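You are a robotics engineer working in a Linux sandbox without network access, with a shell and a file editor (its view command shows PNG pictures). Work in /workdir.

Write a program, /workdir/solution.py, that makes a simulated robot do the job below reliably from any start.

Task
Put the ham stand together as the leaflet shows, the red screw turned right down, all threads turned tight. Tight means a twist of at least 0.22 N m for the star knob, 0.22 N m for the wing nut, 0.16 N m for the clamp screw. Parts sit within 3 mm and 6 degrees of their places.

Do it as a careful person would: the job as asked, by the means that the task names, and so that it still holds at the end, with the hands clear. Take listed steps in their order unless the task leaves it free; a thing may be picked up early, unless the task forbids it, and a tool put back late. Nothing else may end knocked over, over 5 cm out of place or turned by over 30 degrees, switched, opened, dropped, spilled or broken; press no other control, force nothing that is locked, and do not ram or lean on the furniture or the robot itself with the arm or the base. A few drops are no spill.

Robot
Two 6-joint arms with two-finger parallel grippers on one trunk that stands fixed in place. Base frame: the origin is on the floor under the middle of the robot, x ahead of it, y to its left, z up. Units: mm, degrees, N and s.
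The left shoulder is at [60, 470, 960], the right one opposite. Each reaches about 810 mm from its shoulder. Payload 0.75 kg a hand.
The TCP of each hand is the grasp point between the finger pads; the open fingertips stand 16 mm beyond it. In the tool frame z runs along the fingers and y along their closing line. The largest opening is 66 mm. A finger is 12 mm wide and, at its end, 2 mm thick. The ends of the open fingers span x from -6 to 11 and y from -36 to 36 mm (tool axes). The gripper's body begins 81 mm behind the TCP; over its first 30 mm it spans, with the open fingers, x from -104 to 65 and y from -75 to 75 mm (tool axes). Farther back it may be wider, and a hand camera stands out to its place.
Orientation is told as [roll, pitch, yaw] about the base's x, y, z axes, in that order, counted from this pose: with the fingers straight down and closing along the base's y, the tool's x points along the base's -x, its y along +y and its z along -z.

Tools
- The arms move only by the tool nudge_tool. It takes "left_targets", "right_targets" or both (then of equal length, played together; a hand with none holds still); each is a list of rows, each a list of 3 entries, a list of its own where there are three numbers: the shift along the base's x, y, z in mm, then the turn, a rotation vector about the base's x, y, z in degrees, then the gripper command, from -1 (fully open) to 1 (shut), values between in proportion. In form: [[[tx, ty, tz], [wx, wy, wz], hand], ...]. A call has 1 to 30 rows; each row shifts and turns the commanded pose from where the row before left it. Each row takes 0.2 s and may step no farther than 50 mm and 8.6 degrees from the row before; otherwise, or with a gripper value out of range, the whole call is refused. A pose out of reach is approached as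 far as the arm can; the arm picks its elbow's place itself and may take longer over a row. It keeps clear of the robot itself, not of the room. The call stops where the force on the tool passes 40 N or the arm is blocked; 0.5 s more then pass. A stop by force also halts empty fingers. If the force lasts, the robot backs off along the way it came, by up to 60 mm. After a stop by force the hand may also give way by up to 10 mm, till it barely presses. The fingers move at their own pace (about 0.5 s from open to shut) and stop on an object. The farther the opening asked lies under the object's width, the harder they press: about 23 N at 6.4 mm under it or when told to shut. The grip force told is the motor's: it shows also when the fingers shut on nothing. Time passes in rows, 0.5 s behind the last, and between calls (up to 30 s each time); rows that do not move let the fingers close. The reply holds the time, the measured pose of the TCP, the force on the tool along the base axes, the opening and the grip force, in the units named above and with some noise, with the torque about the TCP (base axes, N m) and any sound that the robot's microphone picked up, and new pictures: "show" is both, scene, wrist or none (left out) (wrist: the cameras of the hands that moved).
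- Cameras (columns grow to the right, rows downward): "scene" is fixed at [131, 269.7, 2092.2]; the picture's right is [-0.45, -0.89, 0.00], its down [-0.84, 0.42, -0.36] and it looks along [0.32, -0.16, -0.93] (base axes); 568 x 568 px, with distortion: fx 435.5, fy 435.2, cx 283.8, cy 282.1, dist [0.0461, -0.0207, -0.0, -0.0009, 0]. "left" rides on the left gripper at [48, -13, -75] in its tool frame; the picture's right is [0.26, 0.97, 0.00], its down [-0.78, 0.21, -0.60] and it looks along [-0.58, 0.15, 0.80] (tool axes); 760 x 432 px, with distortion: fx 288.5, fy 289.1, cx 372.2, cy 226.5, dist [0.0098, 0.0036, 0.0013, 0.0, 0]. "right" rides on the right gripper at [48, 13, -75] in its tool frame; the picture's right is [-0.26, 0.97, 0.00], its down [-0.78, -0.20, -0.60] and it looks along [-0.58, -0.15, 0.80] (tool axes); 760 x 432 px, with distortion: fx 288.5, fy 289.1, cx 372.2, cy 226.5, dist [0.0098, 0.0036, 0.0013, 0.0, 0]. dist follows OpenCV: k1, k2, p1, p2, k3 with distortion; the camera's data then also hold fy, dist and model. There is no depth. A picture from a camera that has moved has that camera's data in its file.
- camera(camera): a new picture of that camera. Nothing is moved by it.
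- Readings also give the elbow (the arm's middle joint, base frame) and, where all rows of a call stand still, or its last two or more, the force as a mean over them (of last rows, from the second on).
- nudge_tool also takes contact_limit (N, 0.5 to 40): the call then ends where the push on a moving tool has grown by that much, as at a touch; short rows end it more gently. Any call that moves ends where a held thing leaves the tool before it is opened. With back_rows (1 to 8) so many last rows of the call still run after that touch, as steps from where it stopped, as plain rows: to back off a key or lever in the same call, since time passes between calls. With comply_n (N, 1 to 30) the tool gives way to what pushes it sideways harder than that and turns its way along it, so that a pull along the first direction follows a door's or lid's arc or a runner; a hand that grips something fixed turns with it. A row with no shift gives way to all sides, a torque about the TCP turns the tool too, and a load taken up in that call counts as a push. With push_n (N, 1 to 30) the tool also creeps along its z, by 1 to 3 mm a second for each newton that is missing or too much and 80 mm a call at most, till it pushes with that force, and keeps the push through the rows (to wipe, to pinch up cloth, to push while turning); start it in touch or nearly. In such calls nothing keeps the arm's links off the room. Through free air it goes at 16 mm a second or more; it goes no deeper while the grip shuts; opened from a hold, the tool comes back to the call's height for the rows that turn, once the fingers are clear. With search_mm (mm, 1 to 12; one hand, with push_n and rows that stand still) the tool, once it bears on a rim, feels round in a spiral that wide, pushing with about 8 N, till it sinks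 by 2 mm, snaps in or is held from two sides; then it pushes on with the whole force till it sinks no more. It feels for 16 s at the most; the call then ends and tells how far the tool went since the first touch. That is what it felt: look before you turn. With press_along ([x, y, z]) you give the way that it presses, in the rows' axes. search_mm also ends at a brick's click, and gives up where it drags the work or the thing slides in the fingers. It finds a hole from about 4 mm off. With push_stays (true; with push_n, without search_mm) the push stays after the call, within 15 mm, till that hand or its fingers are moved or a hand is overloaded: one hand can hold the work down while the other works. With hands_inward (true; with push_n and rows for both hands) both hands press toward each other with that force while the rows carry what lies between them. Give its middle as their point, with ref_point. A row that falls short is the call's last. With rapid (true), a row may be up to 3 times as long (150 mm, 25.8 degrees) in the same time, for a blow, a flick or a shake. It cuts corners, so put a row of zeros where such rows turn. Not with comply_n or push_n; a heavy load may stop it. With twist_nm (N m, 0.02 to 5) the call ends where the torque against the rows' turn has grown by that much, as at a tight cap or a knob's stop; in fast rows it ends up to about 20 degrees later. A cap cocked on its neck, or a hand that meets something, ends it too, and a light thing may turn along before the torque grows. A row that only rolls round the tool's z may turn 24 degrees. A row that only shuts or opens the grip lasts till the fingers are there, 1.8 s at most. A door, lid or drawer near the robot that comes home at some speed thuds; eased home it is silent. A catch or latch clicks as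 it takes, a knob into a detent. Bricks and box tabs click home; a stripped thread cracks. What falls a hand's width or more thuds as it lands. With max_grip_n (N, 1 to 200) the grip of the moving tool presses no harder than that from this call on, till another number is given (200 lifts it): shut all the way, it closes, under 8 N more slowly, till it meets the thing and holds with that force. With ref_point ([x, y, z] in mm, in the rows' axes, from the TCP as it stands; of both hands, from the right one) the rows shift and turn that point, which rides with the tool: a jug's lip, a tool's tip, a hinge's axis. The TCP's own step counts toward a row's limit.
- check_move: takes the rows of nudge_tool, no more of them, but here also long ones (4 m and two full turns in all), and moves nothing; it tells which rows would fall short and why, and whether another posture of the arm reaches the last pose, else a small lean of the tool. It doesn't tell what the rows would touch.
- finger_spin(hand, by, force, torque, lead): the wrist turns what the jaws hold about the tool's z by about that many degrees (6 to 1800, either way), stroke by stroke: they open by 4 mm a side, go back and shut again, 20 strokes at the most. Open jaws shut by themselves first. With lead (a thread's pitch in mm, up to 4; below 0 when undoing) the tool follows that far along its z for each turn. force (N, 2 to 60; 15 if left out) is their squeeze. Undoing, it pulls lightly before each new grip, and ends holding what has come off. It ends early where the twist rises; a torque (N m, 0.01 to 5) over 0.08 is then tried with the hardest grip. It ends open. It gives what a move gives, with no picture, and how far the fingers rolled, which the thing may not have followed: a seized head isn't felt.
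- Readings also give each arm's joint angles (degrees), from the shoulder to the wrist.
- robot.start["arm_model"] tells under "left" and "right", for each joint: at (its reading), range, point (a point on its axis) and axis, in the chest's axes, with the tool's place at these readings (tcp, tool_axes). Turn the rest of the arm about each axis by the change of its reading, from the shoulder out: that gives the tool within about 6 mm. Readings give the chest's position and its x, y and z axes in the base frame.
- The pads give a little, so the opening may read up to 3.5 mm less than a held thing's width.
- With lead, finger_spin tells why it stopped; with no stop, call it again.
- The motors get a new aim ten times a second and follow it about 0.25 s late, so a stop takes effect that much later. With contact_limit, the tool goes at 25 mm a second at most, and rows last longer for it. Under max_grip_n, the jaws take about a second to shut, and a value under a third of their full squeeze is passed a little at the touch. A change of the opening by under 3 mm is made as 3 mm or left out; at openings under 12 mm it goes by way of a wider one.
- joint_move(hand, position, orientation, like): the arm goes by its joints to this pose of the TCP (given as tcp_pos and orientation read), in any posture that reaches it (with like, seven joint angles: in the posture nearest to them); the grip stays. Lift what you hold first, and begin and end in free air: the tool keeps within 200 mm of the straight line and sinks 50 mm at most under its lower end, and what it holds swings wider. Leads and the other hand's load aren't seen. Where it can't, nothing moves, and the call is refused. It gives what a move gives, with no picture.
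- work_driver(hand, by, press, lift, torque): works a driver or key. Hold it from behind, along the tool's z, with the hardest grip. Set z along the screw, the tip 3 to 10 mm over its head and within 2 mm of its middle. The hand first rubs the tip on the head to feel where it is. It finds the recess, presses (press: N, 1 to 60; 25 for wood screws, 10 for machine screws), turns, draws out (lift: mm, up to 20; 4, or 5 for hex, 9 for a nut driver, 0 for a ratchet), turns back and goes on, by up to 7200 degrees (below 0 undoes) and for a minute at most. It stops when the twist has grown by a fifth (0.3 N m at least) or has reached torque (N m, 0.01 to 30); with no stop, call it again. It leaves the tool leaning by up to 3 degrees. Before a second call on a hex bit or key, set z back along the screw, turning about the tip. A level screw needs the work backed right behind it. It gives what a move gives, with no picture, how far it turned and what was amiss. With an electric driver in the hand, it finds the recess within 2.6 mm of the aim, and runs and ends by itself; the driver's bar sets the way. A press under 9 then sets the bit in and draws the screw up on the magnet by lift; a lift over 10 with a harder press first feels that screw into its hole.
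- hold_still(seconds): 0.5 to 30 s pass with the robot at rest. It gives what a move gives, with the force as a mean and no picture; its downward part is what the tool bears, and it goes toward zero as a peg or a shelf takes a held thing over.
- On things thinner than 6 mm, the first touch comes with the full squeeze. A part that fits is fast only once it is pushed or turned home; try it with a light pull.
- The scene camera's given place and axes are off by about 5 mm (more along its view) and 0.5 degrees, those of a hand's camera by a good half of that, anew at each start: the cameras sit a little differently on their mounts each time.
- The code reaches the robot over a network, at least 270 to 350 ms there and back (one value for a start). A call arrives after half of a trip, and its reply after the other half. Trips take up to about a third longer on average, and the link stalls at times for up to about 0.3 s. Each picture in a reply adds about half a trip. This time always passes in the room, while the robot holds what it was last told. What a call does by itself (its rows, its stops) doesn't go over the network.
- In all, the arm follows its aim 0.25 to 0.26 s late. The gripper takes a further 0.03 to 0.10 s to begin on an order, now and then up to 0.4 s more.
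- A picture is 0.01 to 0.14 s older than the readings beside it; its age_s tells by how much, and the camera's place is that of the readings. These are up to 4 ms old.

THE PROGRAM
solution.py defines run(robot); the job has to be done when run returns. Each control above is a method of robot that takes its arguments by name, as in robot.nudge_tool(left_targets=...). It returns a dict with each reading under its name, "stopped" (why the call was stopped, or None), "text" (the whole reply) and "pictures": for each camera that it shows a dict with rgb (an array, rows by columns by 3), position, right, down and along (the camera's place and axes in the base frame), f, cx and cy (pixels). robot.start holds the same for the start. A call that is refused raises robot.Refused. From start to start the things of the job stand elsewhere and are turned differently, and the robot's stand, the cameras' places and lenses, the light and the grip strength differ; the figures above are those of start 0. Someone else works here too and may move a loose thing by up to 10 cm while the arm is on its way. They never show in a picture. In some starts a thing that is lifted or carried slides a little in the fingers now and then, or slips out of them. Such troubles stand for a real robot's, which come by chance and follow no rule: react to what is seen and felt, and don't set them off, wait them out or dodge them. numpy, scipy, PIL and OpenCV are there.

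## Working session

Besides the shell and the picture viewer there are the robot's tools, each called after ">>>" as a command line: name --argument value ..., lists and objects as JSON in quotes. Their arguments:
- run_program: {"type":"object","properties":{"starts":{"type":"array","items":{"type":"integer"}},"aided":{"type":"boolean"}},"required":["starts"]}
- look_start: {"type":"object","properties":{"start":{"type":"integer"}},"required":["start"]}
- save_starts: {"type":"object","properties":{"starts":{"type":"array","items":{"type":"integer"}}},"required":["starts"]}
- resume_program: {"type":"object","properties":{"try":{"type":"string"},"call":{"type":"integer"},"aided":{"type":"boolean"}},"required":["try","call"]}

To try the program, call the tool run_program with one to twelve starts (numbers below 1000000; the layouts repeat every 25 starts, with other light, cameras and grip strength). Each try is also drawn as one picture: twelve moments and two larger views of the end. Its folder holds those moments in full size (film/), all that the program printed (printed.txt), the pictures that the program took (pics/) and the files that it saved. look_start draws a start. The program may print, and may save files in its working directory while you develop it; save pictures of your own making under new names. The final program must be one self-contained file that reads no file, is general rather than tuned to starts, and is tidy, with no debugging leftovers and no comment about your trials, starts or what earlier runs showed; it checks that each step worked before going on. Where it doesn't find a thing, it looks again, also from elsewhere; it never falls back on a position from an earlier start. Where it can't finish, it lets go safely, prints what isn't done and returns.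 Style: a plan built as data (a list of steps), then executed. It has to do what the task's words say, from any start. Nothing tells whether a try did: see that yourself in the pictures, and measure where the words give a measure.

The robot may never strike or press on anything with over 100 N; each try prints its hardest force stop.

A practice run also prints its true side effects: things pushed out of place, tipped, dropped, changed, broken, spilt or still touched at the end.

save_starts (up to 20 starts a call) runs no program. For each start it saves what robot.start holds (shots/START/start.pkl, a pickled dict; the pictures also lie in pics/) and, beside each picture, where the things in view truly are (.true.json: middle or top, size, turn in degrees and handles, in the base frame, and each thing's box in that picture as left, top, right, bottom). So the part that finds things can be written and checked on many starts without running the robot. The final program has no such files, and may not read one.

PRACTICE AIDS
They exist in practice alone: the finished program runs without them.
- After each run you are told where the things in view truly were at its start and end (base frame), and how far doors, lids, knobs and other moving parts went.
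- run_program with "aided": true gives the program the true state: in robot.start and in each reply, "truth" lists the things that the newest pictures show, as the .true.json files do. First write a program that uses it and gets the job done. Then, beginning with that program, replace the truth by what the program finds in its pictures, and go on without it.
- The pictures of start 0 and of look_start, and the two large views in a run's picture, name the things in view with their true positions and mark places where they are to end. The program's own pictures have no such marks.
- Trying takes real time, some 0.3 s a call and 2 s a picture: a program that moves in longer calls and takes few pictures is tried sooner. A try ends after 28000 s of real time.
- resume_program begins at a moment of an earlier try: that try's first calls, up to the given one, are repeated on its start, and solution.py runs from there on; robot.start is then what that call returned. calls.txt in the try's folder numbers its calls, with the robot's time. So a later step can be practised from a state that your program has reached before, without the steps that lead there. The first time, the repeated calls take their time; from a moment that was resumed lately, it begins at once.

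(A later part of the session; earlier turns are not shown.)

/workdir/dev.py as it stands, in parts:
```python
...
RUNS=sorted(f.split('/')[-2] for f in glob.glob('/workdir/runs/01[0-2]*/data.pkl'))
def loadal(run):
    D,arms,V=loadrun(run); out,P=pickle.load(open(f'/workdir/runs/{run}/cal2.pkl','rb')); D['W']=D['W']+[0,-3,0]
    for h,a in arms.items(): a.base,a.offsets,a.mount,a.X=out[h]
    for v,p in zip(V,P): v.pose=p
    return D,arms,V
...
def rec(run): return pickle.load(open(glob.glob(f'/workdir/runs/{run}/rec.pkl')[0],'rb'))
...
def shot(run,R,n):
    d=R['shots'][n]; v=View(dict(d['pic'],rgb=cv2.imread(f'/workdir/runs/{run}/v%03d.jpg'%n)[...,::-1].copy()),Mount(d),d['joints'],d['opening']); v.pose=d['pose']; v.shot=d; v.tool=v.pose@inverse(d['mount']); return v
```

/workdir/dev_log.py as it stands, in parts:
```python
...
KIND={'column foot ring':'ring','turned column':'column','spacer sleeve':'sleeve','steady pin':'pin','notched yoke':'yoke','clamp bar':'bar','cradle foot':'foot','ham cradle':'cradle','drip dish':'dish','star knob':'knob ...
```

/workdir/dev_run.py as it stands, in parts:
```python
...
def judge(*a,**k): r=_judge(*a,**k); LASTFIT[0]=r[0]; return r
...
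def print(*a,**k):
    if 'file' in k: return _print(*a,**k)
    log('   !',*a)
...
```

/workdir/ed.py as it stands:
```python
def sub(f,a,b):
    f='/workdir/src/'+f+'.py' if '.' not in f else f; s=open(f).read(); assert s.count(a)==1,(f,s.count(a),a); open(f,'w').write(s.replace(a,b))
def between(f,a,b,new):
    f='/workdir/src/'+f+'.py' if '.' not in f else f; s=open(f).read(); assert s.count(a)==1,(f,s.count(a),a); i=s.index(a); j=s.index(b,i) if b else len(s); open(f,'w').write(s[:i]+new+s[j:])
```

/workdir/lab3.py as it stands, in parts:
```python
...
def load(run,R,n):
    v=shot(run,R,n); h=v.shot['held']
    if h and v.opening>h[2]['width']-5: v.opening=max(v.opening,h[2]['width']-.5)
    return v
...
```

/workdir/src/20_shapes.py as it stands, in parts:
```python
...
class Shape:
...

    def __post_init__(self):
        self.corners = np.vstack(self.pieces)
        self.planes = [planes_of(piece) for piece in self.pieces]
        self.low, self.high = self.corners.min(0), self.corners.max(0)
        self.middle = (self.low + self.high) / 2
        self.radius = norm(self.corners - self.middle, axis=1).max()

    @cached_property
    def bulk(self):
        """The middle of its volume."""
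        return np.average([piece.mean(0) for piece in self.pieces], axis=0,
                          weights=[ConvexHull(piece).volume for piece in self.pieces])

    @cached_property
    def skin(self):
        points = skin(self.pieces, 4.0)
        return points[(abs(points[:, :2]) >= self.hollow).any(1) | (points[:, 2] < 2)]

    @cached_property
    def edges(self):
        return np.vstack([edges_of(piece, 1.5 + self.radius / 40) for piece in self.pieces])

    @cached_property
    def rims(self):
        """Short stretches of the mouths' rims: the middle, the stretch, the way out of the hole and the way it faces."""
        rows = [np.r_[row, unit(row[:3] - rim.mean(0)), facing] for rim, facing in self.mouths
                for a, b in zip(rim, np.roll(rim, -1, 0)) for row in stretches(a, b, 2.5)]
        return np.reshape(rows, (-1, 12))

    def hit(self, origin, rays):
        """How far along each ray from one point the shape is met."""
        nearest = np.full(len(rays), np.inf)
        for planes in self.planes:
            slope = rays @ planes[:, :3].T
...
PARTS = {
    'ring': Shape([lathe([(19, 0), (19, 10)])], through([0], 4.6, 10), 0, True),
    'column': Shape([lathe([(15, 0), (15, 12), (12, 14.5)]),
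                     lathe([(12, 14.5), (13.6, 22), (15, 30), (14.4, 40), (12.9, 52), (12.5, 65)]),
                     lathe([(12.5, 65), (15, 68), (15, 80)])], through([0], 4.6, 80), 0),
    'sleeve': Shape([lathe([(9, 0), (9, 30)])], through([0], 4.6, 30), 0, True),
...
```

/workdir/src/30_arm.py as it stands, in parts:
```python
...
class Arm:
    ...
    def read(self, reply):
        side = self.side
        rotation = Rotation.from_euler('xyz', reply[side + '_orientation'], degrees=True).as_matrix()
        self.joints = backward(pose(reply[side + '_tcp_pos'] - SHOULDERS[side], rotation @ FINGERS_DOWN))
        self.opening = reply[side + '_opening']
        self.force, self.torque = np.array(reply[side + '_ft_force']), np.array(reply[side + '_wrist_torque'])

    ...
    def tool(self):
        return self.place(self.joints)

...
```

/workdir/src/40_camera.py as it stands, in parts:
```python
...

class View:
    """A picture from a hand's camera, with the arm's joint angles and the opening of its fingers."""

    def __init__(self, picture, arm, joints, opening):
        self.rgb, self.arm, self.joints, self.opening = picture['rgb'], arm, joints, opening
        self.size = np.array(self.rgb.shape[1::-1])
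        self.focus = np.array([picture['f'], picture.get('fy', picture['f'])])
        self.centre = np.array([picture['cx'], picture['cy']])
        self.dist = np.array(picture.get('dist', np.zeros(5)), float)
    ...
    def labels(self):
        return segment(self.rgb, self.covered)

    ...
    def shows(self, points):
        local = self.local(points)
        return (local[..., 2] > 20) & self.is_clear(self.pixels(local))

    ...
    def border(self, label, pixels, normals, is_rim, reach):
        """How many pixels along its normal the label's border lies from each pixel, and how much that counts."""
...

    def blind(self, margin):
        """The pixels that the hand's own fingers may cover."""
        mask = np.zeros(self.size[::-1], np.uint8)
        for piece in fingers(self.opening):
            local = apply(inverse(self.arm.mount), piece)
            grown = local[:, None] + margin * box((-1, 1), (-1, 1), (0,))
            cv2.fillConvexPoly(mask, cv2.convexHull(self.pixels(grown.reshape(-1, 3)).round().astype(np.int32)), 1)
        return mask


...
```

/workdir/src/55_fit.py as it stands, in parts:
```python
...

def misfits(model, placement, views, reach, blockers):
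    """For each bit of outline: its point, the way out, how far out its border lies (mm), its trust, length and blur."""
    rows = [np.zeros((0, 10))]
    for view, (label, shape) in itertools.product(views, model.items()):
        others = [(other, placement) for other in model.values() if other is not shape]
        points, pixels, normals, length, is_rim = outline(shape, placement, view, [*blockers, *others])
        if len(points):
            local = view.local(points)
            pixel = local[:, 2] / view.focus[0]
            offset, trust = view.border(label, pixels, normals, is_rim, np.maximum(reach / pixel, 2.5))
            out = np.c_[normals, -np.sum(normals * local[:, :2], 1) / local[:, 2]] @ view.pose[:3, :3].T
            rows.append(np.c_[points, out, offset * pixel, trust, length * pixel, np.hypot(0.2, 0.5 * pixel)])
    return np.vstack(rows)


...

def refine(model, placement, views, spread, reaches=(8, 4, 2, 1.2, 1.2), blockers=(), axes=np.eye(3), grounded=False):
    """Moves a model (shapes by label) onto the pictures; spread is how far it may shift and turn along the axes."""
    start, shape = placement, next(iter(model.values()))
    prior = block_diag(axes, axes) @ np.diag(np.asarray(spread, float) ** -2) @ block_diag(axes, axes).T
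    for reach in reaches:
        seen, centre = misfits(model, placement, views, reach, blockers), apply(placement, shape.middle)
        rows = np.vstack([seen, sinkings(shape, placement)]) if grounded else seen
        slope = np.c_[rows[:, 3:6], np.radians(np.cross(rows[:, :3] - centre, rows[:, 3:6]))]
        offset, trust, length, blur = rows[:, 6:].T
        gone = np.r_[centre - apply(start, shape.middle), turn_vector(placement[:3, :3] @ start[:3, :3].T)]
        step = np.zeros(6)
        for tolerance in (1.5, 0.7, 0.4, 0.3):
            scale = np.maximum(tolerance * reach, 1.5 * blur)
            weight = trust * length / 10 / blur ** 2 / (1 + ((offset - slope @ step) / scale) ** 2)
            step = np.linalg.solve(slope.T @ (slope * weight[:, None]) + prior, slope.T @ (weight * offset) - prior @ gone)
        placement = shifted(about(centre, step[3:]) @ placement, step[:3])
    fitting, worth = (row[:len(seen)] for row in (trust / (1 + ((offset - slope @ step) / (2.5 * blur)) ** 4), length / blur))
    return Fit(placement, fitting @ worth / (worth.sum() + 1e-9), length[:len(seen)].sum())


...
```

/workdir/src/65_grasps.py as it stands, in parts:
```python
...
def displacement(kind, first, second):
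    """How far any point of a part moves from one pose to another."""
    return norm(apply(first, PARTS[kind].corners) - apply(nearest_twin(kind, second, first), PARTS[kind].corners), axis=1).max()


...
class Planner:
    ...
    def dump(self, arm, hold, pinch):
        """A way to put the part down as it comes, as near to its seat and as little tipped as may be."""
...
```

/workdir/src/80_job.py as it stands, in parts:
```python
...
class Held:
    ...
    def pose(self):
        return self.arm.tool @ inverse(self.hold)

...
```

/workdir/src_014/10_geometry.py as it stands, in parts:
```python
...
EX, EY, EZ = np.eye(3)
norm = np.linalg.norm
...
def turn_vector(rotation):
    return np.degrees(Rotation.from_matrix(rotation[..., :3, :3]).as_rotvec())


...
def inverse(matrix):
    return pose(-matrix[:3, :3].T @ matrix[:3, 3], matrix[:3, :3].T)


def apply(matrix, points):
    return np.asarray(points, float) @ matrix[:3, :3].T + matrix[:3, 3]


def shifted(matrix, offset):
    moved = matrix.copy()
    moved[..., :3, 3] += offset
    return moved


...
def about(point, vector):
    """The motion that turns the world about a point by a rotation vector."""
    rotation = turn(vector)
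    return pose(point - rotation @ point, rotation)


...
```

View /workdir/view/b.png

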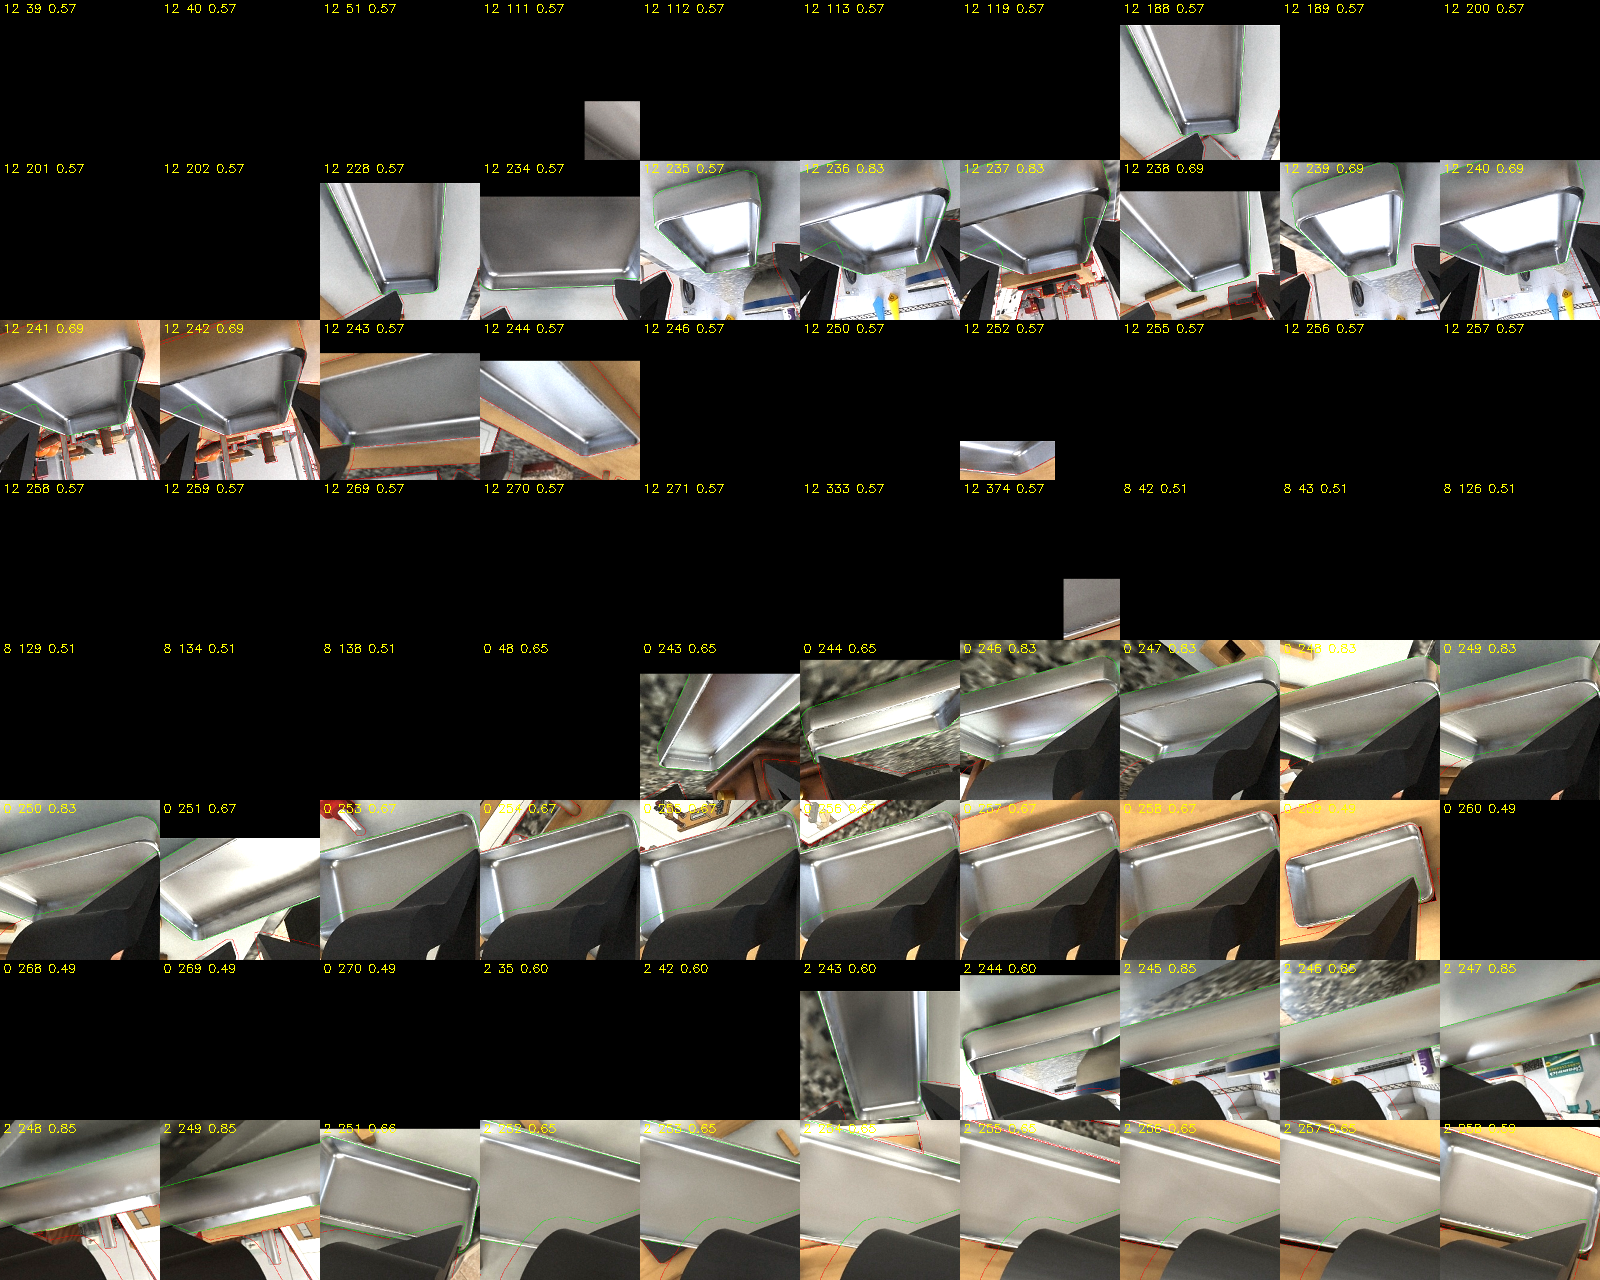

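View /workdir/view/a.png

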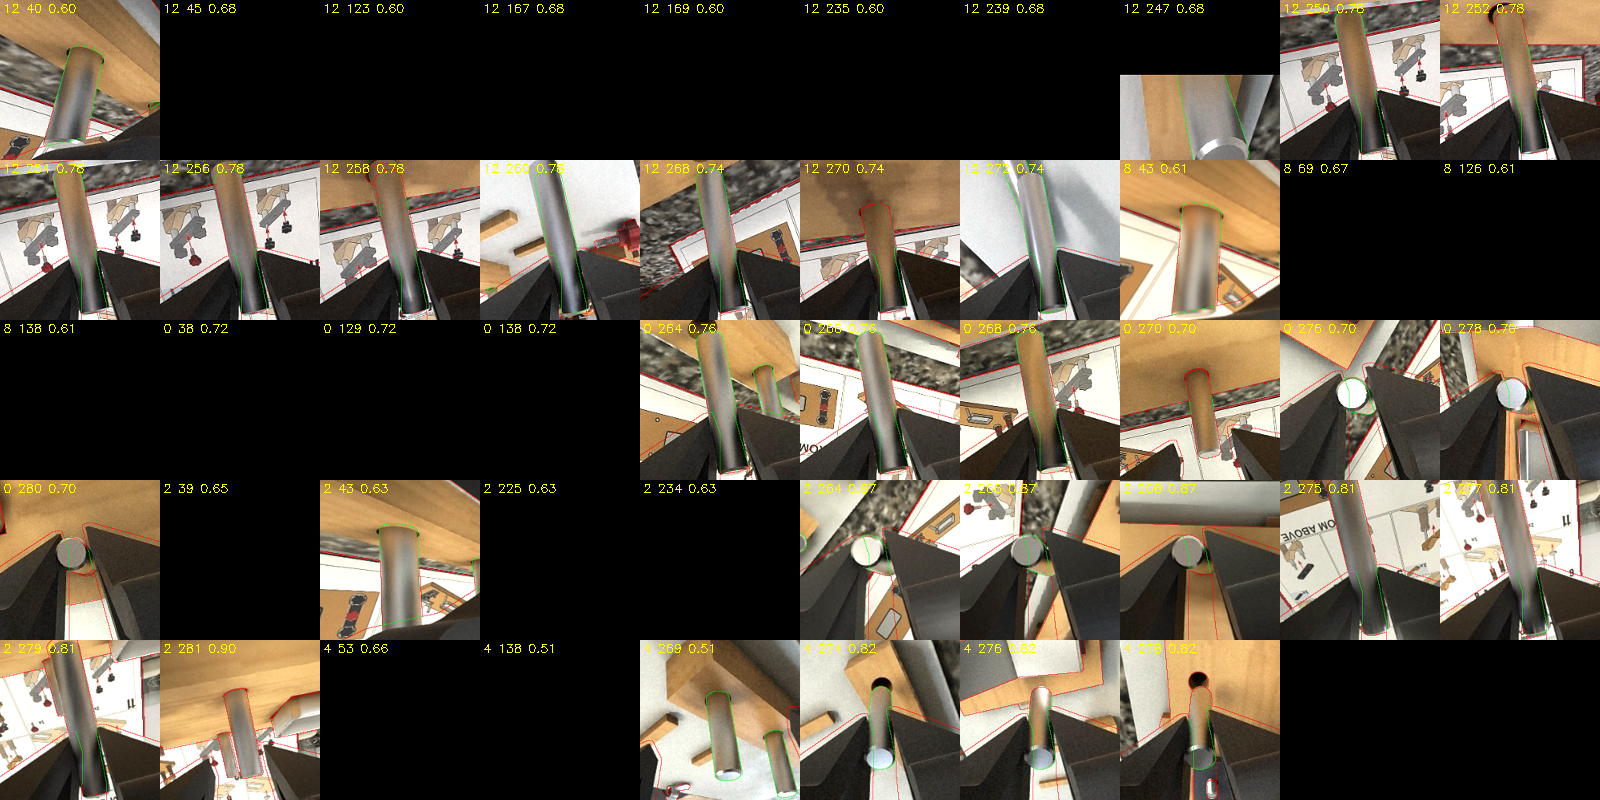

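```bash
cd /workdir; export OPENBLAS_NUM_THREADS=1
cat > relab.sh <<'E'
export OPENBLAS_NUM_THREADS=1
(python label.py 0; python lab3.py 014_start0 014_start4 015_start0 016_start8 016_start10:101) > la.log 2>&1 &
(python label.py 1; python lab3.py 014_start2 015_start2 015_start4 015_start6 016_start12) > lb.log 2>&1 &
wait
python - <<'F'
import glob,os
keep=set(open('keep.txt').read().split())
for f in glob.glob('data/*.jpg'):
    if f not in keep: os.remove(f); os.remove(f[:-3]+'png')
F
HOLD=start27,014_start3,015_start6 NUT=2 TWO=1 NB=12 EV=2000 DECAY=1000 nice -n 19 python train.py net5.pkl 400000 0.002 net4a.pkl > train5.log 2>&1
E
cat > t.py <<'E'
from dev import *
View.border=grad_border
for run in RUNS:
    D,arms,V=loadal(run); P=pickle.load(open(f'runs/{run}/parts1.pkl','rb'))
    for p in P:
        if p['kind']!='cradle': continue
        sh=PARTS['cradle']; c=apply(p['pose'],sh.middle); side='left' if c[1]>0 else 'right'
        S=[v for v in V if v.arm and v.arm.side==side and v.shot['kind']!='home' and v.shows(c[None])[0]]; S.sort(key=lambda v:norm(v.pose[:3,3]-c)); S=S[:7]
        T=shifted(p['pose'],np.array(p['truth']['centre'])-D['W']-c)
        f=refine({'cradle':sh},T,S,[.5,.5,.5,1.5,1.5,1.5],(3,2,1.5,1)); print(run,p['truth']['tilt'],(apply(f.pose,sh.middle)-apply(T,sh.middle)).round(1),turn_vector(inverse(p['pose'])@f.pose).round(1),'%.2f'%f.share); p['pose']=f.pose
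    pickle.dump(P,open(f'runs/{run}/parts1.pkl','wb'))
E
python t.py; nohup sh relab.sh > /dev/null 2>&1 &
```

```text
010_start26 0 [-0.1  0.1 -0.8] [-0.7  0.3  0.2] 0.76
010_start38 90 [ 0.2 -0.3 -1.1] [-2.  -0.1  0.2] 0.62
011_start25 0 [-0.2  0.  -0.6] [ 1.  -0.4  0.2] 0.80
011_start27 0 [-0.2 -0.1  0.5] [-5.5  0.1 -0.5] 0.69
011_start28 0 [ 0.  -0.7  0.1] [-0.6 -0.1 -0. ] 0.69
011_start29 0 [-0.  -0.5  0.1] [ 1.  -0.1  0.5] 0.80
011_start30 90 [ 0.7 -0.5 -1.7] [-2.5  0.2 -0.2] 0.77
011_start31 0 [-0.5 -0.8 -0.3] [ 0.4 -0.2 -0.4] 0.81
011_start32 0 [-1.1 -0.6  1.2] [-0.8 -0.   0.1] 0.78
011_start33 0 [-0.2 -0.1 -0.4] [ 0.2 -0.6 -0.1] 0.82
011_start34 0 [ 0.   0.4 -0.3] [-0.5 -0.3  0.1] 0.73
011_start35 0 [-0.6 -0.6 -0.6] [-1.8  0.2 -0. ] 0.71
011_start36 0 [ 0.3 -0.5 -1.5] [-0.2  0.7  0.3] 0.81
011_start37 0 [-0.4 -0.5 -0.1] [0.3 0.4 0.2] 0.75
012_start39 0 [ 0.4 -0.5 -0.4] [ 0.9  0.3 -0.2] 0.71
012_start40 0 [-0.5  0.1 -0.3] [ 0.9  0.3 -0.2] 0.78
012_start41 90 [-1.  -0.2  0.1] [ 2.4  0.4 -0.4] 0.77
012_start42 0 [ 0.7  0.1 -0.9] [-0.6 -0.  -0.2] 0.76
012_start43 0 [-0.2 -0.2 -0.4] [-0.1  0.4 -0.1] 0.70
012_start44 0 [ 0.1  0.  -0.6] [-1.6 -0.  -0.1] 0.70
012_start45 0 [ 0.5  0.5 -0.4] [-1.5  0.3  0.4] 0.75
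012_start46 0 [-0.4 -1.6 -0.2] [ 0.1 -0.4  0.5] 0.70
012_start47 0 [-0.7 -0.1 -0.2] [-0.2  0.1 -0.2] 0.85
012_start48 0 [-0.  -0.3 -0.4] [ 0.8 -0.5 -0.1] 0.76
012_start49 0 [-0.4  0.1 -0.2] [0.5 0.8 0. ] 0.72
```

```bash
cd /workdir; export OPENBLAS_NUM_THREADS=1; python - <<'E'
from ed import *
sub('40_camera','''    def blind(self, margin):''','''    @cached_property
    def soft(self):
        return cv2.GaussianBlur(np.uint8(np.sqrt(self.rgb * 255.0)), (0, 0), 0.7)

    def edge(self, label, pixels, normals, is_rim, reach):
        """The same for the clearest edge in the picture itself, whatever its label."""
        steps = np.outer(reach, np.linspace(-2, 2, 33))

        def colours(across, along):
            lines = (pixels + along * normals[:, ::-1] * (1, -1))[:, None] + normals[:, None] * (steps + across)[..., None]
            return np.float32(cv2.remap(self.soft, np.float32(lines), None, cv2.INTER_LINEAR))

        contrast = norm(np.mean([colours(0.8, along) - colours(-0.8, along) for along in ALONG], axis=0), axis=-1)
        peaks = (contrast >= np.roll(contrast, 1, 1)) & (contrast >= np.roll(contrast, -1, 1)) & (abs(steps) < 1.8 * reach[:, None])
        clarity = peaks * contrast ** 2 / (contrast ** 2 + (CFAR * np.median(contrast, axis=1, keepdims=True)) ** 2 + FLOOR ** 2)
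        best = np.arange(len(steps)), (clarity * np.exp(-0.5 * (steps / reach[:, None]) ** 2)).argmax(1)
        return steps[best], clarity[best]

    def blind(self, margin):''')
sub('40_camera','class View:','ALONG, CFAR, FLOOR = (-3, -1.5, 0, 1.5, 3), 1.5, 8\n\n\nclass View:')
sub('55_fit','def misfits(model, placement, views, reach, blockers):','def misfits(model, placement, views, reach, blockers, sharp=False):')
sub('55_fit','offset, trust = view.border(label,','offset, trust = (view.edge if sharp else view.border)(label,')
sub('55_fit','axes=np.eye(3), grounded=False):','axes=np.eye(3), grounded=False, sharp=False):')
sub('55_fit','misfits(model, placement, views, reach, blockers), apply','misfits(model, placement, views, reach, blockers, sharp), apply')
E
cat > hand1.py <<'E'
# collects in-hand views: true pose, and false poses that the wide search ends at
from label import *
cv2.setNumThreads(1); rng=np.random.default_rng(0); out=[]
for run in ['016_start%d'%s for s in (8,9,10,11,12,13)]+['014_start3']:
    R=rec(run); LB=pickle.load(open(f'runs/{run}/lab.pkl','rb')); last=None; cnt=0
    for s in R['shots']:
        n=s['no']; h=s['held']
        if not h: last=None; continue
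        cnt=cnt+1 if last==h[0] else 0; last=h[0]
        if n not in LB or cnt>3 or not s['tag'].startswith('check') or (run=='016_start10' and n>100): continue
        it=[i for i in LB[n]['items'] if i['held']]
        if not it or it[0]['score']<.4 or abs(s['opening']-h[2]['width'])>3: continue
        it=it[0]; k=it['kind']; v=shot(run,R,n); v.opening=float(np.clip(h[2]['width']-.5,v.opening,v.opening+4)); T=v.pose@inverse(LB[n]['pose'])@it['pose']; tool=v.tool; F=[]
        for j in range(14):
            d=rng.normal(0,1,3)*(8,8,14); G=tool@shifted(about(np.array([2.5,0,8]),d[2]*EY),(d[0],0,d[1]))@inverse(tool)@T
            F.append(refine({k:PARTS[k]},G,[v],(5,.6,5,2,15,2),(8,5,3,2,1.2,.8) if j%2 else (3,2,1.2),axes=tool[:3,:3],sharp=j%4==0).pose)
        out.append(dict(run=run,n=n,kind=k,T=T,F=F,opening=v.opening,cnt=cnt,labels={l:cv2.imencode('.png',a)[1] for l,a in v.labels.items()}))
    print(run,len(out),flush=True)
pickle.dump(out,open('hand1.pkl','wb'))
E
time python hand1.py; cat la.log lb.log train5.log
```

```text
016_start8 19
016_start9 91
016_start10 99
016_start11 138
016_start12 180
016_start13 224
014_start3 224
014_start0 53
014_start2 72
real	1m33.473s
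user	0m53.828s
sys	0m4.009s
cat: train5.log: No such file or directory
```

```bash
cd /workdir; export OPENBLAS_NUM_THREADS=1; cat > hand2.py <<'E'
from label import *
import collections
cv2.setNumThreads(1); H=pickle.load(open('hand1.pkl','rb')); RR={}; rows=[]
VAR=[((-3,-1.5,0,1.5,3),1.5,8),((-3,-1.5,0,1.5,3),2.5,8),((-3,-1.5,0,1.5,3),2.5,4),((-6,-4,-2,0,2,4,6),2.5,4),((-3,-1.5,0,1.5,3),4,5)]
import dev
G=View.edge.__globals__
for h in H:
    R=RR.setdefault(h['run'],None) or rec(h['run']); RR[h['run']]=R; v=shot(h['run'],R,h['n']); v.opening=h['opening']; v.labels={l:cv2.imdecode(a,0) for l,a in h['labels'].items()}; k=h['kind']; m={k:PARTS[k]}; ax=v.tool[:3,:3]
    P=[h['T']]+[F for F in h['F'] if displacement(k,F,h['T'])>5]; tight=(.7,.3,.7,.7,1.5,.7)
    fits=[refine(m,T,[v],tight,(1.2,.8),axes=ax) for T in P]; judge(k,fits,[v],(),apply(h['T'],PARTS[k].middle)); X=[[f.share,f.overlap,f.length] for f in fits]
    for var in VAR:
        G['ALONG'],G['CFAR'],G['FLOOR']=var
        for x,T in zip(X,P): x.append(refine(m,T,[v],tight,(1.5,1),axes=ax,sharp=True).share)
    rows.append((h['run'],h['n'],k,np.array(X),[displacement(k,T,h['T']) for T in P]))
pickle.dump(rows,open('hand2.pkl','wb'))
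E
time python hand2.py; cat > hand3.py <<'E'
import pickle,numpy as np
np.set_printoptions(precision=2,suppress=True,linewidth=200)
rows=pickle.load(open('hand2.pkl','rb'))
def rep(name,f):
    t=np.array([f(r[3])[0] for r in rows]); b=np.array([max(f(r[3])[1:],default=0) for r in rows]); m=t-b
    print('%-22s'%name,'true',np.percentile(t,[2,10,50]),'false',np.percentile(b,[50,90,98]),'margin',np.percentile(m,[1,3,10,25,50]),'neg',(m<0).sum(),len(m))
    return m
rep('net',lambda X:(X[:,0]+2*X[:,1])/3); rep('share',lambda X:X[:,0]); rep('overlap',lambda X:X[:,1])
for j in range(3,8): rep('edge%d'%j,lambda X:X[:,j]); rep(' sum',lambda X:(X[:,j]-.3)*X[:,2]/X[0,2]); m=rep(' mix',lambda X:(X[:,0]+2*X[:,1]+3*X[:,j])/6)
for r,mm in zip(rows,m):
    if mm<0.02: print(r[:3],'%.2f'%mm,r[3][0],end=' | '); j=1+np.argmax((r[3][1:,0]+2*r[3][1:,1]+3*r[3][1:,7])); print(r[3][j],'%.0f'%r[4][j])
E
python hand3.py
```

```text
net                    true [0.2  0.54 0.79] false [0.73 0.86 0.92] margin [-0.17 -0.15 -0.09 -0.03  0.01] neg 88 224
share                  true [0.07 0.36 0.72] false [0.61 0.83 0.92] margin [-0.42 -0.3  -0.19 -0.08  0.04] neg 85 224
overlap                true [0.22 0.6  0.83] false [0.81 0.91 0.95] margin [-0.15 -0.1  -0.05 -0.02  0.  ] neg 100 224
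edge3                  true [0.44 0.58 0.77] false [0.64 0.85 0.9 ] margin [-0.32 -0.23 -0.07  0.01  0.09] neg 46 224
 sum                   true [0.14 0.28 0.47] false [0.33 0.54 0.69] margin [-0.43 -0.32 -0.09  0.    0.1 ] neg 54 224
 mix                   true [0.39 0.54 0.76] false [0.68 0.82 0.89] margin [-0.22 -0.16 -0.05  0.    0.06] neg 51 224
edge4                  true [0.37 0.48 0.68] false [0.56 0.77 0.85] margin [-0.31 -0.22 -0.07  0.01  0.09] neg 51 224
 sum                   true [0.07 0.18 0.38] false [0.25 0.45 0.62] margin [-0.42 -0.29 -0.08  0.01  0.1 ] neg 51 224
 mix                   true [0.35 0.51 0.72] false [0.64 0.79 0.86] margin [-0.22 -0.15 -0.05  0.01  0.06] neg 55 224
edge5                  true [0.41 0.51 0.7 ] false [0.58 0.79 0.87] margin [-0.36 -0.25 -0.08  0.02  0.09] neg 47 224
 sum                   true [0.11 0.21 0.4 ] false [0.28 0.48 0.64] margin [-0.43 -0.31 -0.08  0.01  0.1 ] neg 48 224
 mix                   true [0.35 0.52 0.73] false [0.65 0.79 0.87] margin [-0.23 -0.15 -0.05  0.    0.06] neg 56 224
edge6                  true [0.39 0.48 0.69] false [0.58 0.79 0.88] margin [-0.35 -0.26 -0.07  0.02  0.08] neg 41 224
 sum                   true [0.09 0.18 0.39] false [0.27 0.48 0.63] margin [-0.43 -0.3  -0.07  0.02  0.09] neg 43 224
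 mix                   true [0.34 0.51 0.73] false [0.65 0.79 0.86] margin [-0.22 -0.15 -0.06  0.    0.06] neg 53 224
edge7                  true [0.3  0.36 0.56] false [0.47 0.7  0.81] margin [-0.29 -0.19 -0.07  0.02  0.07] neg 49 224
 sum                   true [-0.    0.06  0.26] false [0.17 0.4  0.57] margin [-0.37 -0.26 -0.07  0.02  0.08] neg 47 224
 mix                   true [0.29 0.48 0.67] false [0.59 0.75 0.81] margin [-0.2  -0.13 -0.05  0.    0.06] neg 55 224
('016_start8', 66, 'nut') -0.01 [ 0.6   0.7  93.09  0.63  0.53  0.54  0.49  0.42] | [ 0.63  0.74 86.25  0.62  0.52  0.53  0.48  0.4 ] 8
('016_start8', 128, 'nut') -0.06 [ 0.64  0.73 46.82  0.55  0.47  0.51  0.49  0.38] | [ 0.77  0.76 42.76  0.61  0.51  0.57  0.55  0.44] 8
('016_start8', 129, 'nut') -0.01 [ 0.71  0.81 46.84  0.65  0.55  0.6   0.56  0.45] | [ 0.86  0.81 46.51  0.6   0.51  0.56  0.51  0.42] 11
('016_start8', 141, 'nut') -0.03 [ 0.65  0.77 87.94  0.58  0.48  0.5   0.49  0.37] | [ 0.76  0.8  82.77  0.56  0.47  0.49  0.48  0.38] 6
('016_start9', 47, 'ring') -0.03 [  0.38   0.71 118.46   0.43   0.36   0.41   0.37   0.29] | [  0.58   0.75 124.87   0.41   0.34   0.35   0.32   0.26] 8
('016_start9', 48, 'ring') -0.03 [  0.37   0.68 118.36   0.47   0.38   0.43   0.4    0.3 ] | [  0.52   0.73 108.67   0.46   0.37   0.41   0.41   0.28] 9
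('016_start9', 200, 'sleeve') -0.03 [ 0.44  0.63 47.48  0.54  0.43  0.47  0.47  0.34] | [ 0.52  0.66 51.07  0.54  0.45  0.48  0.48  0.34] 6
('016_start9', 310, 'sleeve') 0.02 [ 0.94  0.88 47.08  0.92  0.91  0.94  0.93  0.91] | [ 0.94  0.88 49.13  0.9   0.88  0.91  0.92  0.88] 5
('016_start9', 311, 'sleeve') -0.02 [ 0.01  0.32 61.08  0.58  0.46  0.51  0.46  0.34] | [ 0.24  0.27 61.73  0.36  0.38  0.46  0.22  0.33] 7
('016_start9', 312, 'sleeve') 0.00 [ 0.46  0.71 57.8   0.62  0.51  0.54  0.51  0.37] | [ 0.61  0.76 62.79  0.54  0.42  0.45  0.44  0.29] 7
('016_start9', 434, 'bar') -0.30 [  0.24   0.7  118.35   0.44   0.39   0.41   0.39   0.34] | [  0.64   0.71 123.73   0.9    0.86   0.88   0.88   0.8 ] 6
('016_start9', 435, 'bar') -0.09 [  0.2    0.68 119.92   0.51   0.47   0.48   0.48   0.44] | [  0.49   0.67 115.8    0.58   0.54   0.58   0.56   0.53] 10
('016_start9', 436, 'bar') -0.06 [  0.36   0.68 119.82   0.51   0.48   0.51   0.48   0.45] | [  0.53   0.74 108.41   0.56   0.52   0.56   0.56   0.49] 18
('016_start9', 437, 'bar') -0.09 [  0.32   0.68 119.55   0.52   0.49   0.51   0.51   0.43] | [  0.53   0.68 114.35   0.6    0.55   0.58   0.59   0.53] 13
('016_start9', 474, 'knob') -0.04 [ 0.87  0.92 80.89  0.8   0.73  0.74  0.73  0.64] | [  0.74   0.9  121.64   0.93   0.87   0.88   0.88   0.77] 5
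('016_start9', 488, 'knob') -0.02 [ 0.53  0.79 79.49  0.73  0.62  0.65  0.65  0.51] | [  0.83   0.85 132.5    0.58   0.51   0.52   0.49   0.42] 14
('016_start9', 545, 'screw') -0.21 [ 0.14  0.59 96.7   0.31  0.23  0.25  0.24  0.15] | [  0.42   0.65 101.6    0.61   0.53   0.54   0.53   0.43] 16
('016_start9', 546, 'screw') -0.13 [ 0.41  0.74 96.66  0.44  0.37  0.41  0.4   0.31] | [  0.55   0.83 100.39   0.67   0.57   0.6    0.61   0.45] 12
('016_start9', 547, 'screw') -0.04 [ 0.51  0.83 93.53  0.51  0.38  0.39  0.37  0.27] | [  0.63   0.85 101.88   0.54   0.41   0.41   0.4    0.3 ] 9
('016_start9', 548, 'screw') -0.08 [ 0.51  0.84 93.53  0.54  0.44  0.44  0.41  0.31] | [  0.59   0.82 107.02   0.63   0.56   0.56   0.55   0.46] 16
('016_start9', 560, 'screw') -0.20 [ 0.41  0.83 73.28  0.37  0.29  0.29  0.28  0.23] | [ 0.75  0.91 71.22  0.68  0.59  0.6   0.59  0.47] 8
('016_start9', 562, 'screw') 0.02 [ 0.82  0.87 72.    0.92  0.87  0.88  0.83  0.79] | [ 0.81  0.87 72.6   0.9   0.84  0.85  0.8   0.75] 10
('016_start9', 578, 'screw') 0.01 [ 0.47  0.82 97.25  0.58  0.44  0.46  0.43  0.3 ] | [ 0.53  0.82 97.05  0.53  0.39  0.4   0.36  0.25] 5
('016_start10', 44, 'foot') -0.02 [  0.78   0.76 137.19   0.88   0.84   0.86   0.86   0.79] | [  0.77   0.76 112.15   0.93   0.89   0.9    0.89   0.84] 20
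('016_start10', 45, 'foot') -0.01 [  0.46   0.77 135.33   0.84   0.8    0.81   0.81   0.73] | [  0.65   0.77 105.38   0.77   0.74   0.76   0.77   0.7 ] 19
('016_start10', 60, 'nut') -0.02 [  0.66   0.77 102.51   0.63   0.54   0.56   0.54   0.44] | [  0.72   0.79 102.32   0.66   0.56   0.58   0.53   0.45] 8
('016_start11', 43, 'ring') -0.02 [  0.64   0.93 114.4    0.57   0.5    0.57   0.55   0.44] | [  0.58   0.93 111.34   0.63   0.57   0.63   0.62   0.5 ] 7
('016_start11', 52, 'ring') 0.01 [ 0.5   0.6  74.24  0.61  0.51  0.57  0.55  0.4 ] | [ 0.43  0.58 73.01  0.55  0.49  0.52  0.51  0.41] 14
('016_start11', 53, 'ring') 0.01 [ 0.5   0.81 72.41  0.72  0.59  0.61  0.6   0.47] | [ 0.59  0.82 85.35  0.66  0.55  0.56  0.51  0.42] 6
('016_start11', 82, 'yoke') -0.06 [  0.32   0.54 193.56   0.63   0.57   0.61   0.6    0.5 ] | [  0.37   0.54 200.46   0.75   0.69   0.72   0.74   0.61] 6
('016_start11', 160, 'bar') -0.06 [  0.1    0.02 164.8    0.57   0.56   0.58   0.58   0.5 ] | [  0.18   0.03 136.5    0.69   0.65   0.67   0.64   0.59] 12
('016_start11', 180, 'knob') 0.01 [ 0.88  0.89 58.14  0.88  0.8   0.81  0.82  0.69] | [ 0.91  0.89 55.35  0.84  0.76  0.76  0.78  0.65] 6
('016_start11', 194, 'knob') 0.01 [ 0.58  0.75 58.4   0.9   0.84  0.85  0.8   0.72] | [ 0.61  0.75 60.64  0.84  0.78  0.79  0.78  0.69] 6
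('016_start11', 195, 'knob') 0.02 [ 0.87  0.92 58.28  0.8   0.71  0.73  0.7   0.59] | [ 0.89  0.92 57.53  0.78  0.68  0.7   0.69  0.55] 9
('016_start11', 207, 'screw') -0.16 [0.57 0.67 9.65 0.72 0.61 0.63 0.67 0.51] | [0.99 0.78 7.29 0.77 0.71 0.72 0.62 0.61] 11
('016_start11', 208, 'screw') -0.10 [0.52 0.69 9.65 0.73 0.59 0.6  0.53 0.45] | [0.73 0.63 7.31 0.84 0.74 0.76 0.72 0.63] 15
('016_start11', 209, 'screw') -0.03 [0.43 0.6  9.65 0.73 0.6  0.62 0.63 0.45] | [0.56 0.6  8.24 0.73 0.62 0.63 0.62 0.46] 12
('016_start12', 49, 'nut') 0.01 [ 0.72  0.78 52.18  0.77  0.67  0.68  0.65  0.54] | [ 0.69  0.8  46.11  0.7   0.61  0.63  0.59  0.51] 7
('016_start12', 54, 'nut') -0.01 [ 0.48  0.77 92.72  0.68  0.58  0.59  0.58  0.47] | [ 0.46  0.79 86.77  0.7   0.59  0.6   0.58  0.49] 9
('016_start12', 55, 'nut') -0.01 [ 0.71  0.81 94.49  0.75  0.66  0.67  0.63  0.56] | [  0.76   0.81 100.13   0.75   0.67   0.67   0.64   0.56] 6
('016_start12', 113, 'nut') -0.02 [ 0.81  0.86 52.55  0.7   0.61  0.63  0.59  0.51] | [ 0.79  0.86 53.09  0.78  0.67  0.68  0.63  0.56] 6
('016_start12', 127, 'nut') -0.00 [ 0.79  0.8  89.64  0.73  0.64  0.66  0.63  0.56] | [ 0.8   0.8  83.89  0.73  0.65  0.67  0.63  0.57] 7
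('016_start12', 160, 'cradle') -0.03 [  0.5    0.72 192.85   0.85   0.78   0.79   0.81   0.7 ] | [  0.48   0.73 207.92   0.9    0.85   0.86   0.87   0.78] 6
('016_start12', 162, 'cradle') -0.00 [  0.65   0.83 194.07   0.88   0.82   0.83   0.83   0.74] | [  0.58   0.84 211.32   0.9    0.85   0.86   0.85   0.77] 6
('016_start12', 176, 'cradle') -0.10 [  0.38   0.61 111.44   0.51   0.51   0.47   0.48   0.44] | [  0.42   0.63 115.85   0.82   0.73   0.75   0.76   0.63] 15
('016_start12', 177, 'cradle') -0.15 [  0.19   0.18 108.71   0.61   0.54   0.4    0.44   0.47] | [  0.37   0.22 115.75   0.84   0.76   0.78   0.8    0.69] 13
('016_start12', 178, 'cradle') -0.19 [  0.4    0.32 108.43   0.42   0.36   0.4    0.41   0.29] | [  0.44   0.3  135.74   0.85   0.77   0.79   0.79   0.67] 19
('016_start12', 179, 'cradle') -0.06 [  0.04   0.16 108.37   0.47   0.41   0.46   0.43   0.33] | [  0.31   0.24 106.51   0.44   0.38   0.42   0.42   0.32] 10
('016_start12', 206, 'cradle') -0.07 [  0.48   0.82 188.82   0.67   0.6    0.61   0.55   0.48] | [  0.45   0.83 214.85   0.75   0.7    0.72   0.74   0.62] 7
('016_start12', 214, 'cradle') 0.01 [  0.52   0.5  136.11   0.77   0.74   0.74   0.74   0.66] | [  0.59   0.67 140.11   0.63   0.56   0.61   0.62   0.51] 23
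('016_start12', 215, 'cradle') -0.10 [  0.45   0.25 138.9    0.67   0.63   0.66   0.64   0.57] | [  0.53   0.27 112.91   0.87   0.81   0.82   0.84   0.72] 9
('016_start12', 216, 'cradle') -0.06 [  0.26   0.74 123.48   0.64   0.63   0.57   0.6    0.57] | [  0.39   0.76 130.36   0.8    0.73   0.74   0.73   0.63] 8
('016_start12', 237, 'dish') -0.00 [  0.48   0.62 184.92   0.77   0.69   0.73   0.73   0.6 ] | [ 0.43  0.61 90.63  0.76  0.69  0.72  0.7   0.63] 19
('016_start12', 241, 'dish') 0.02 [  0.39   0.67 188.54   0.73   0.65   0.72   0.73   0.58] | [  0.5    0.65 150.19   0.7    0.61   0.62   0.6    0.52] 17
('016_start12', 250, 'pin') 0.01 [ 0.54  0.8  84.58  0.8   0.7   0.71  0.7   0.56] | [ 0.7   0.77 76.83  0.7   0.61  0.63  0.63  0.51] 8
('016_start12', 252, 'pin') -0.00 [ 0.47  0.66 85.56  0.72  0.62  0.67  0.66  0.51] | [ 0.52  0.67 90.24  0.74  0.62  0.67  0.64  0.5 ] 6
('016_start12', 268, 'pin') -0.00 [ 0.83  0.79 87.    0.72  0.62  0.64  0.65  0.5 ] | [ 0.87  0.8  86.85  0.72  0.6   0.63  0.62  0.48] 5
('016_start12', 269, 'pin') 0.00 [ 0.61  0.7  86.24  0.87  0.78  0.79  0.79  0.66] | [ 0.76  0.7  89.72  0.8   0.7   0.72  0.71  0.6 ] 7
('016_start12', 270, 'pin') -0.02 [ 0.02  0.33 86.93  0.42  0.36  0.43  0.41  0.31] | [ 0.    0.33 64.92  0.49  0.42  0.48  0.51  0.35] 13
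('016_start12', 271, 'pin') -0.01 [ 0.33  0.57 86.47  0.88  0.79  0.8   0.79  0.67] | [ 0.34  0.57 84.37  0.88  0.79  0.81  0.79  0.68] 5
('016_start13', 53, 'ring') -0.04 [  0.53   0.91 113.14   0.51   0.48   0.57   0.56   0.47] | [  0.67   0.95 108.97   0.55   0.51   0.57   0.56   0.48] 5
('016_start13', 55, 'ring') 0.01 [  0.51   0.86 113.1    0.52   0.42   0.46   0.45   0.33] | [  0.53   0.86 117.48   0.46   0.39   0.41   0.39   0.31] 6
('016_start13', 101, 'sleeve') 0.02 [ 0.62  0.71 51.29  0.93  0.89  0.91  0.92  0.84] | [ 0.66  0.7  51.03  0.88  0.84  0.87  0.88  0.8 ] 5
('016_start13', 114, 'sleeve') -0.00 [ 0.3   0.48 55.73  0.64  0.54  0.57  0.53  0.41] | [ 0.33  0.52 55.21  0.64  0.51  0.53  0.49  0.38] 10
('016_start13', 147, 'bar') -0.17 [  0.77   0.9  295.53   0.67   0.64   0.66   0.65   0.61] | [  0.91   0.9  289.54   0.95   0.94   0.95   0.92   0.91] 8
('016_start13', 148, 'bar') -0.12 [  0.52   0.81 302.44   0.62   0.58   0.59   0.58   0.55] | [  0.64   0.84 296.73   0.86   0.8    0.82   0.81   0.74] 10
('016_start13', 179, 'knob') -0.10 [ 0.52  0.83 81.76  0.84  0.76  0.79  0.79  0.65] | [  0.82   0.86 129.56   0.85   0.8    0.82   0.81   0.73] 6
('016_start13', 180, 'knob') -0.03 [ 0.46  0.52 80.12  0.83  0.75  0.78  0.76  0.64] | [  0.29   0.56 127.98   0.87   0.82   0.83   0.83   0.73] 6
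('016_start13', 194, 'screw') 0.01 [  0.48   0.7  102.02   0.83   0.74   0.76   0.77   0.64] | [  0.4    0.68 101.29   0.82   0.76   0.77   0.75   0.66] 6
('016_start13', 204, 'screw') -0.05 [  0.53   0.84 118.21   0.8    0.69   0.7    0.68   0.55] | [  0.78   0.89 112.35   0.8    0.68   0.69   0.68   0.53] 5
('016_start13', 205, 'screw') 0.01 [  0.52   0.82 118.09   0.76   0.66   0.66   0.64   0.53] | [  0.62   0.83 114.68   0.77   0.65   0.66   0.64   0.46] 5
('016_start13', 206, 'screw') -0.02 [  0.4    0.81 118.19   0.73   0.61   0.62   0.62   0.49] | [  0.57   0.82 115.67   0.77   0.64   0.65   0.64   0.46] 7
('016_start13', 207, 'screw') -0.02 [  0.39   0.8  118.15   0.74   0.62   0.63   0.62   0.49] | [  0.59   0.85 112.35   0.65   0.55   0.56   0.54   0.42] 5
real	1m17.680s
user	0m48.465s
sys	0m0.664s
```

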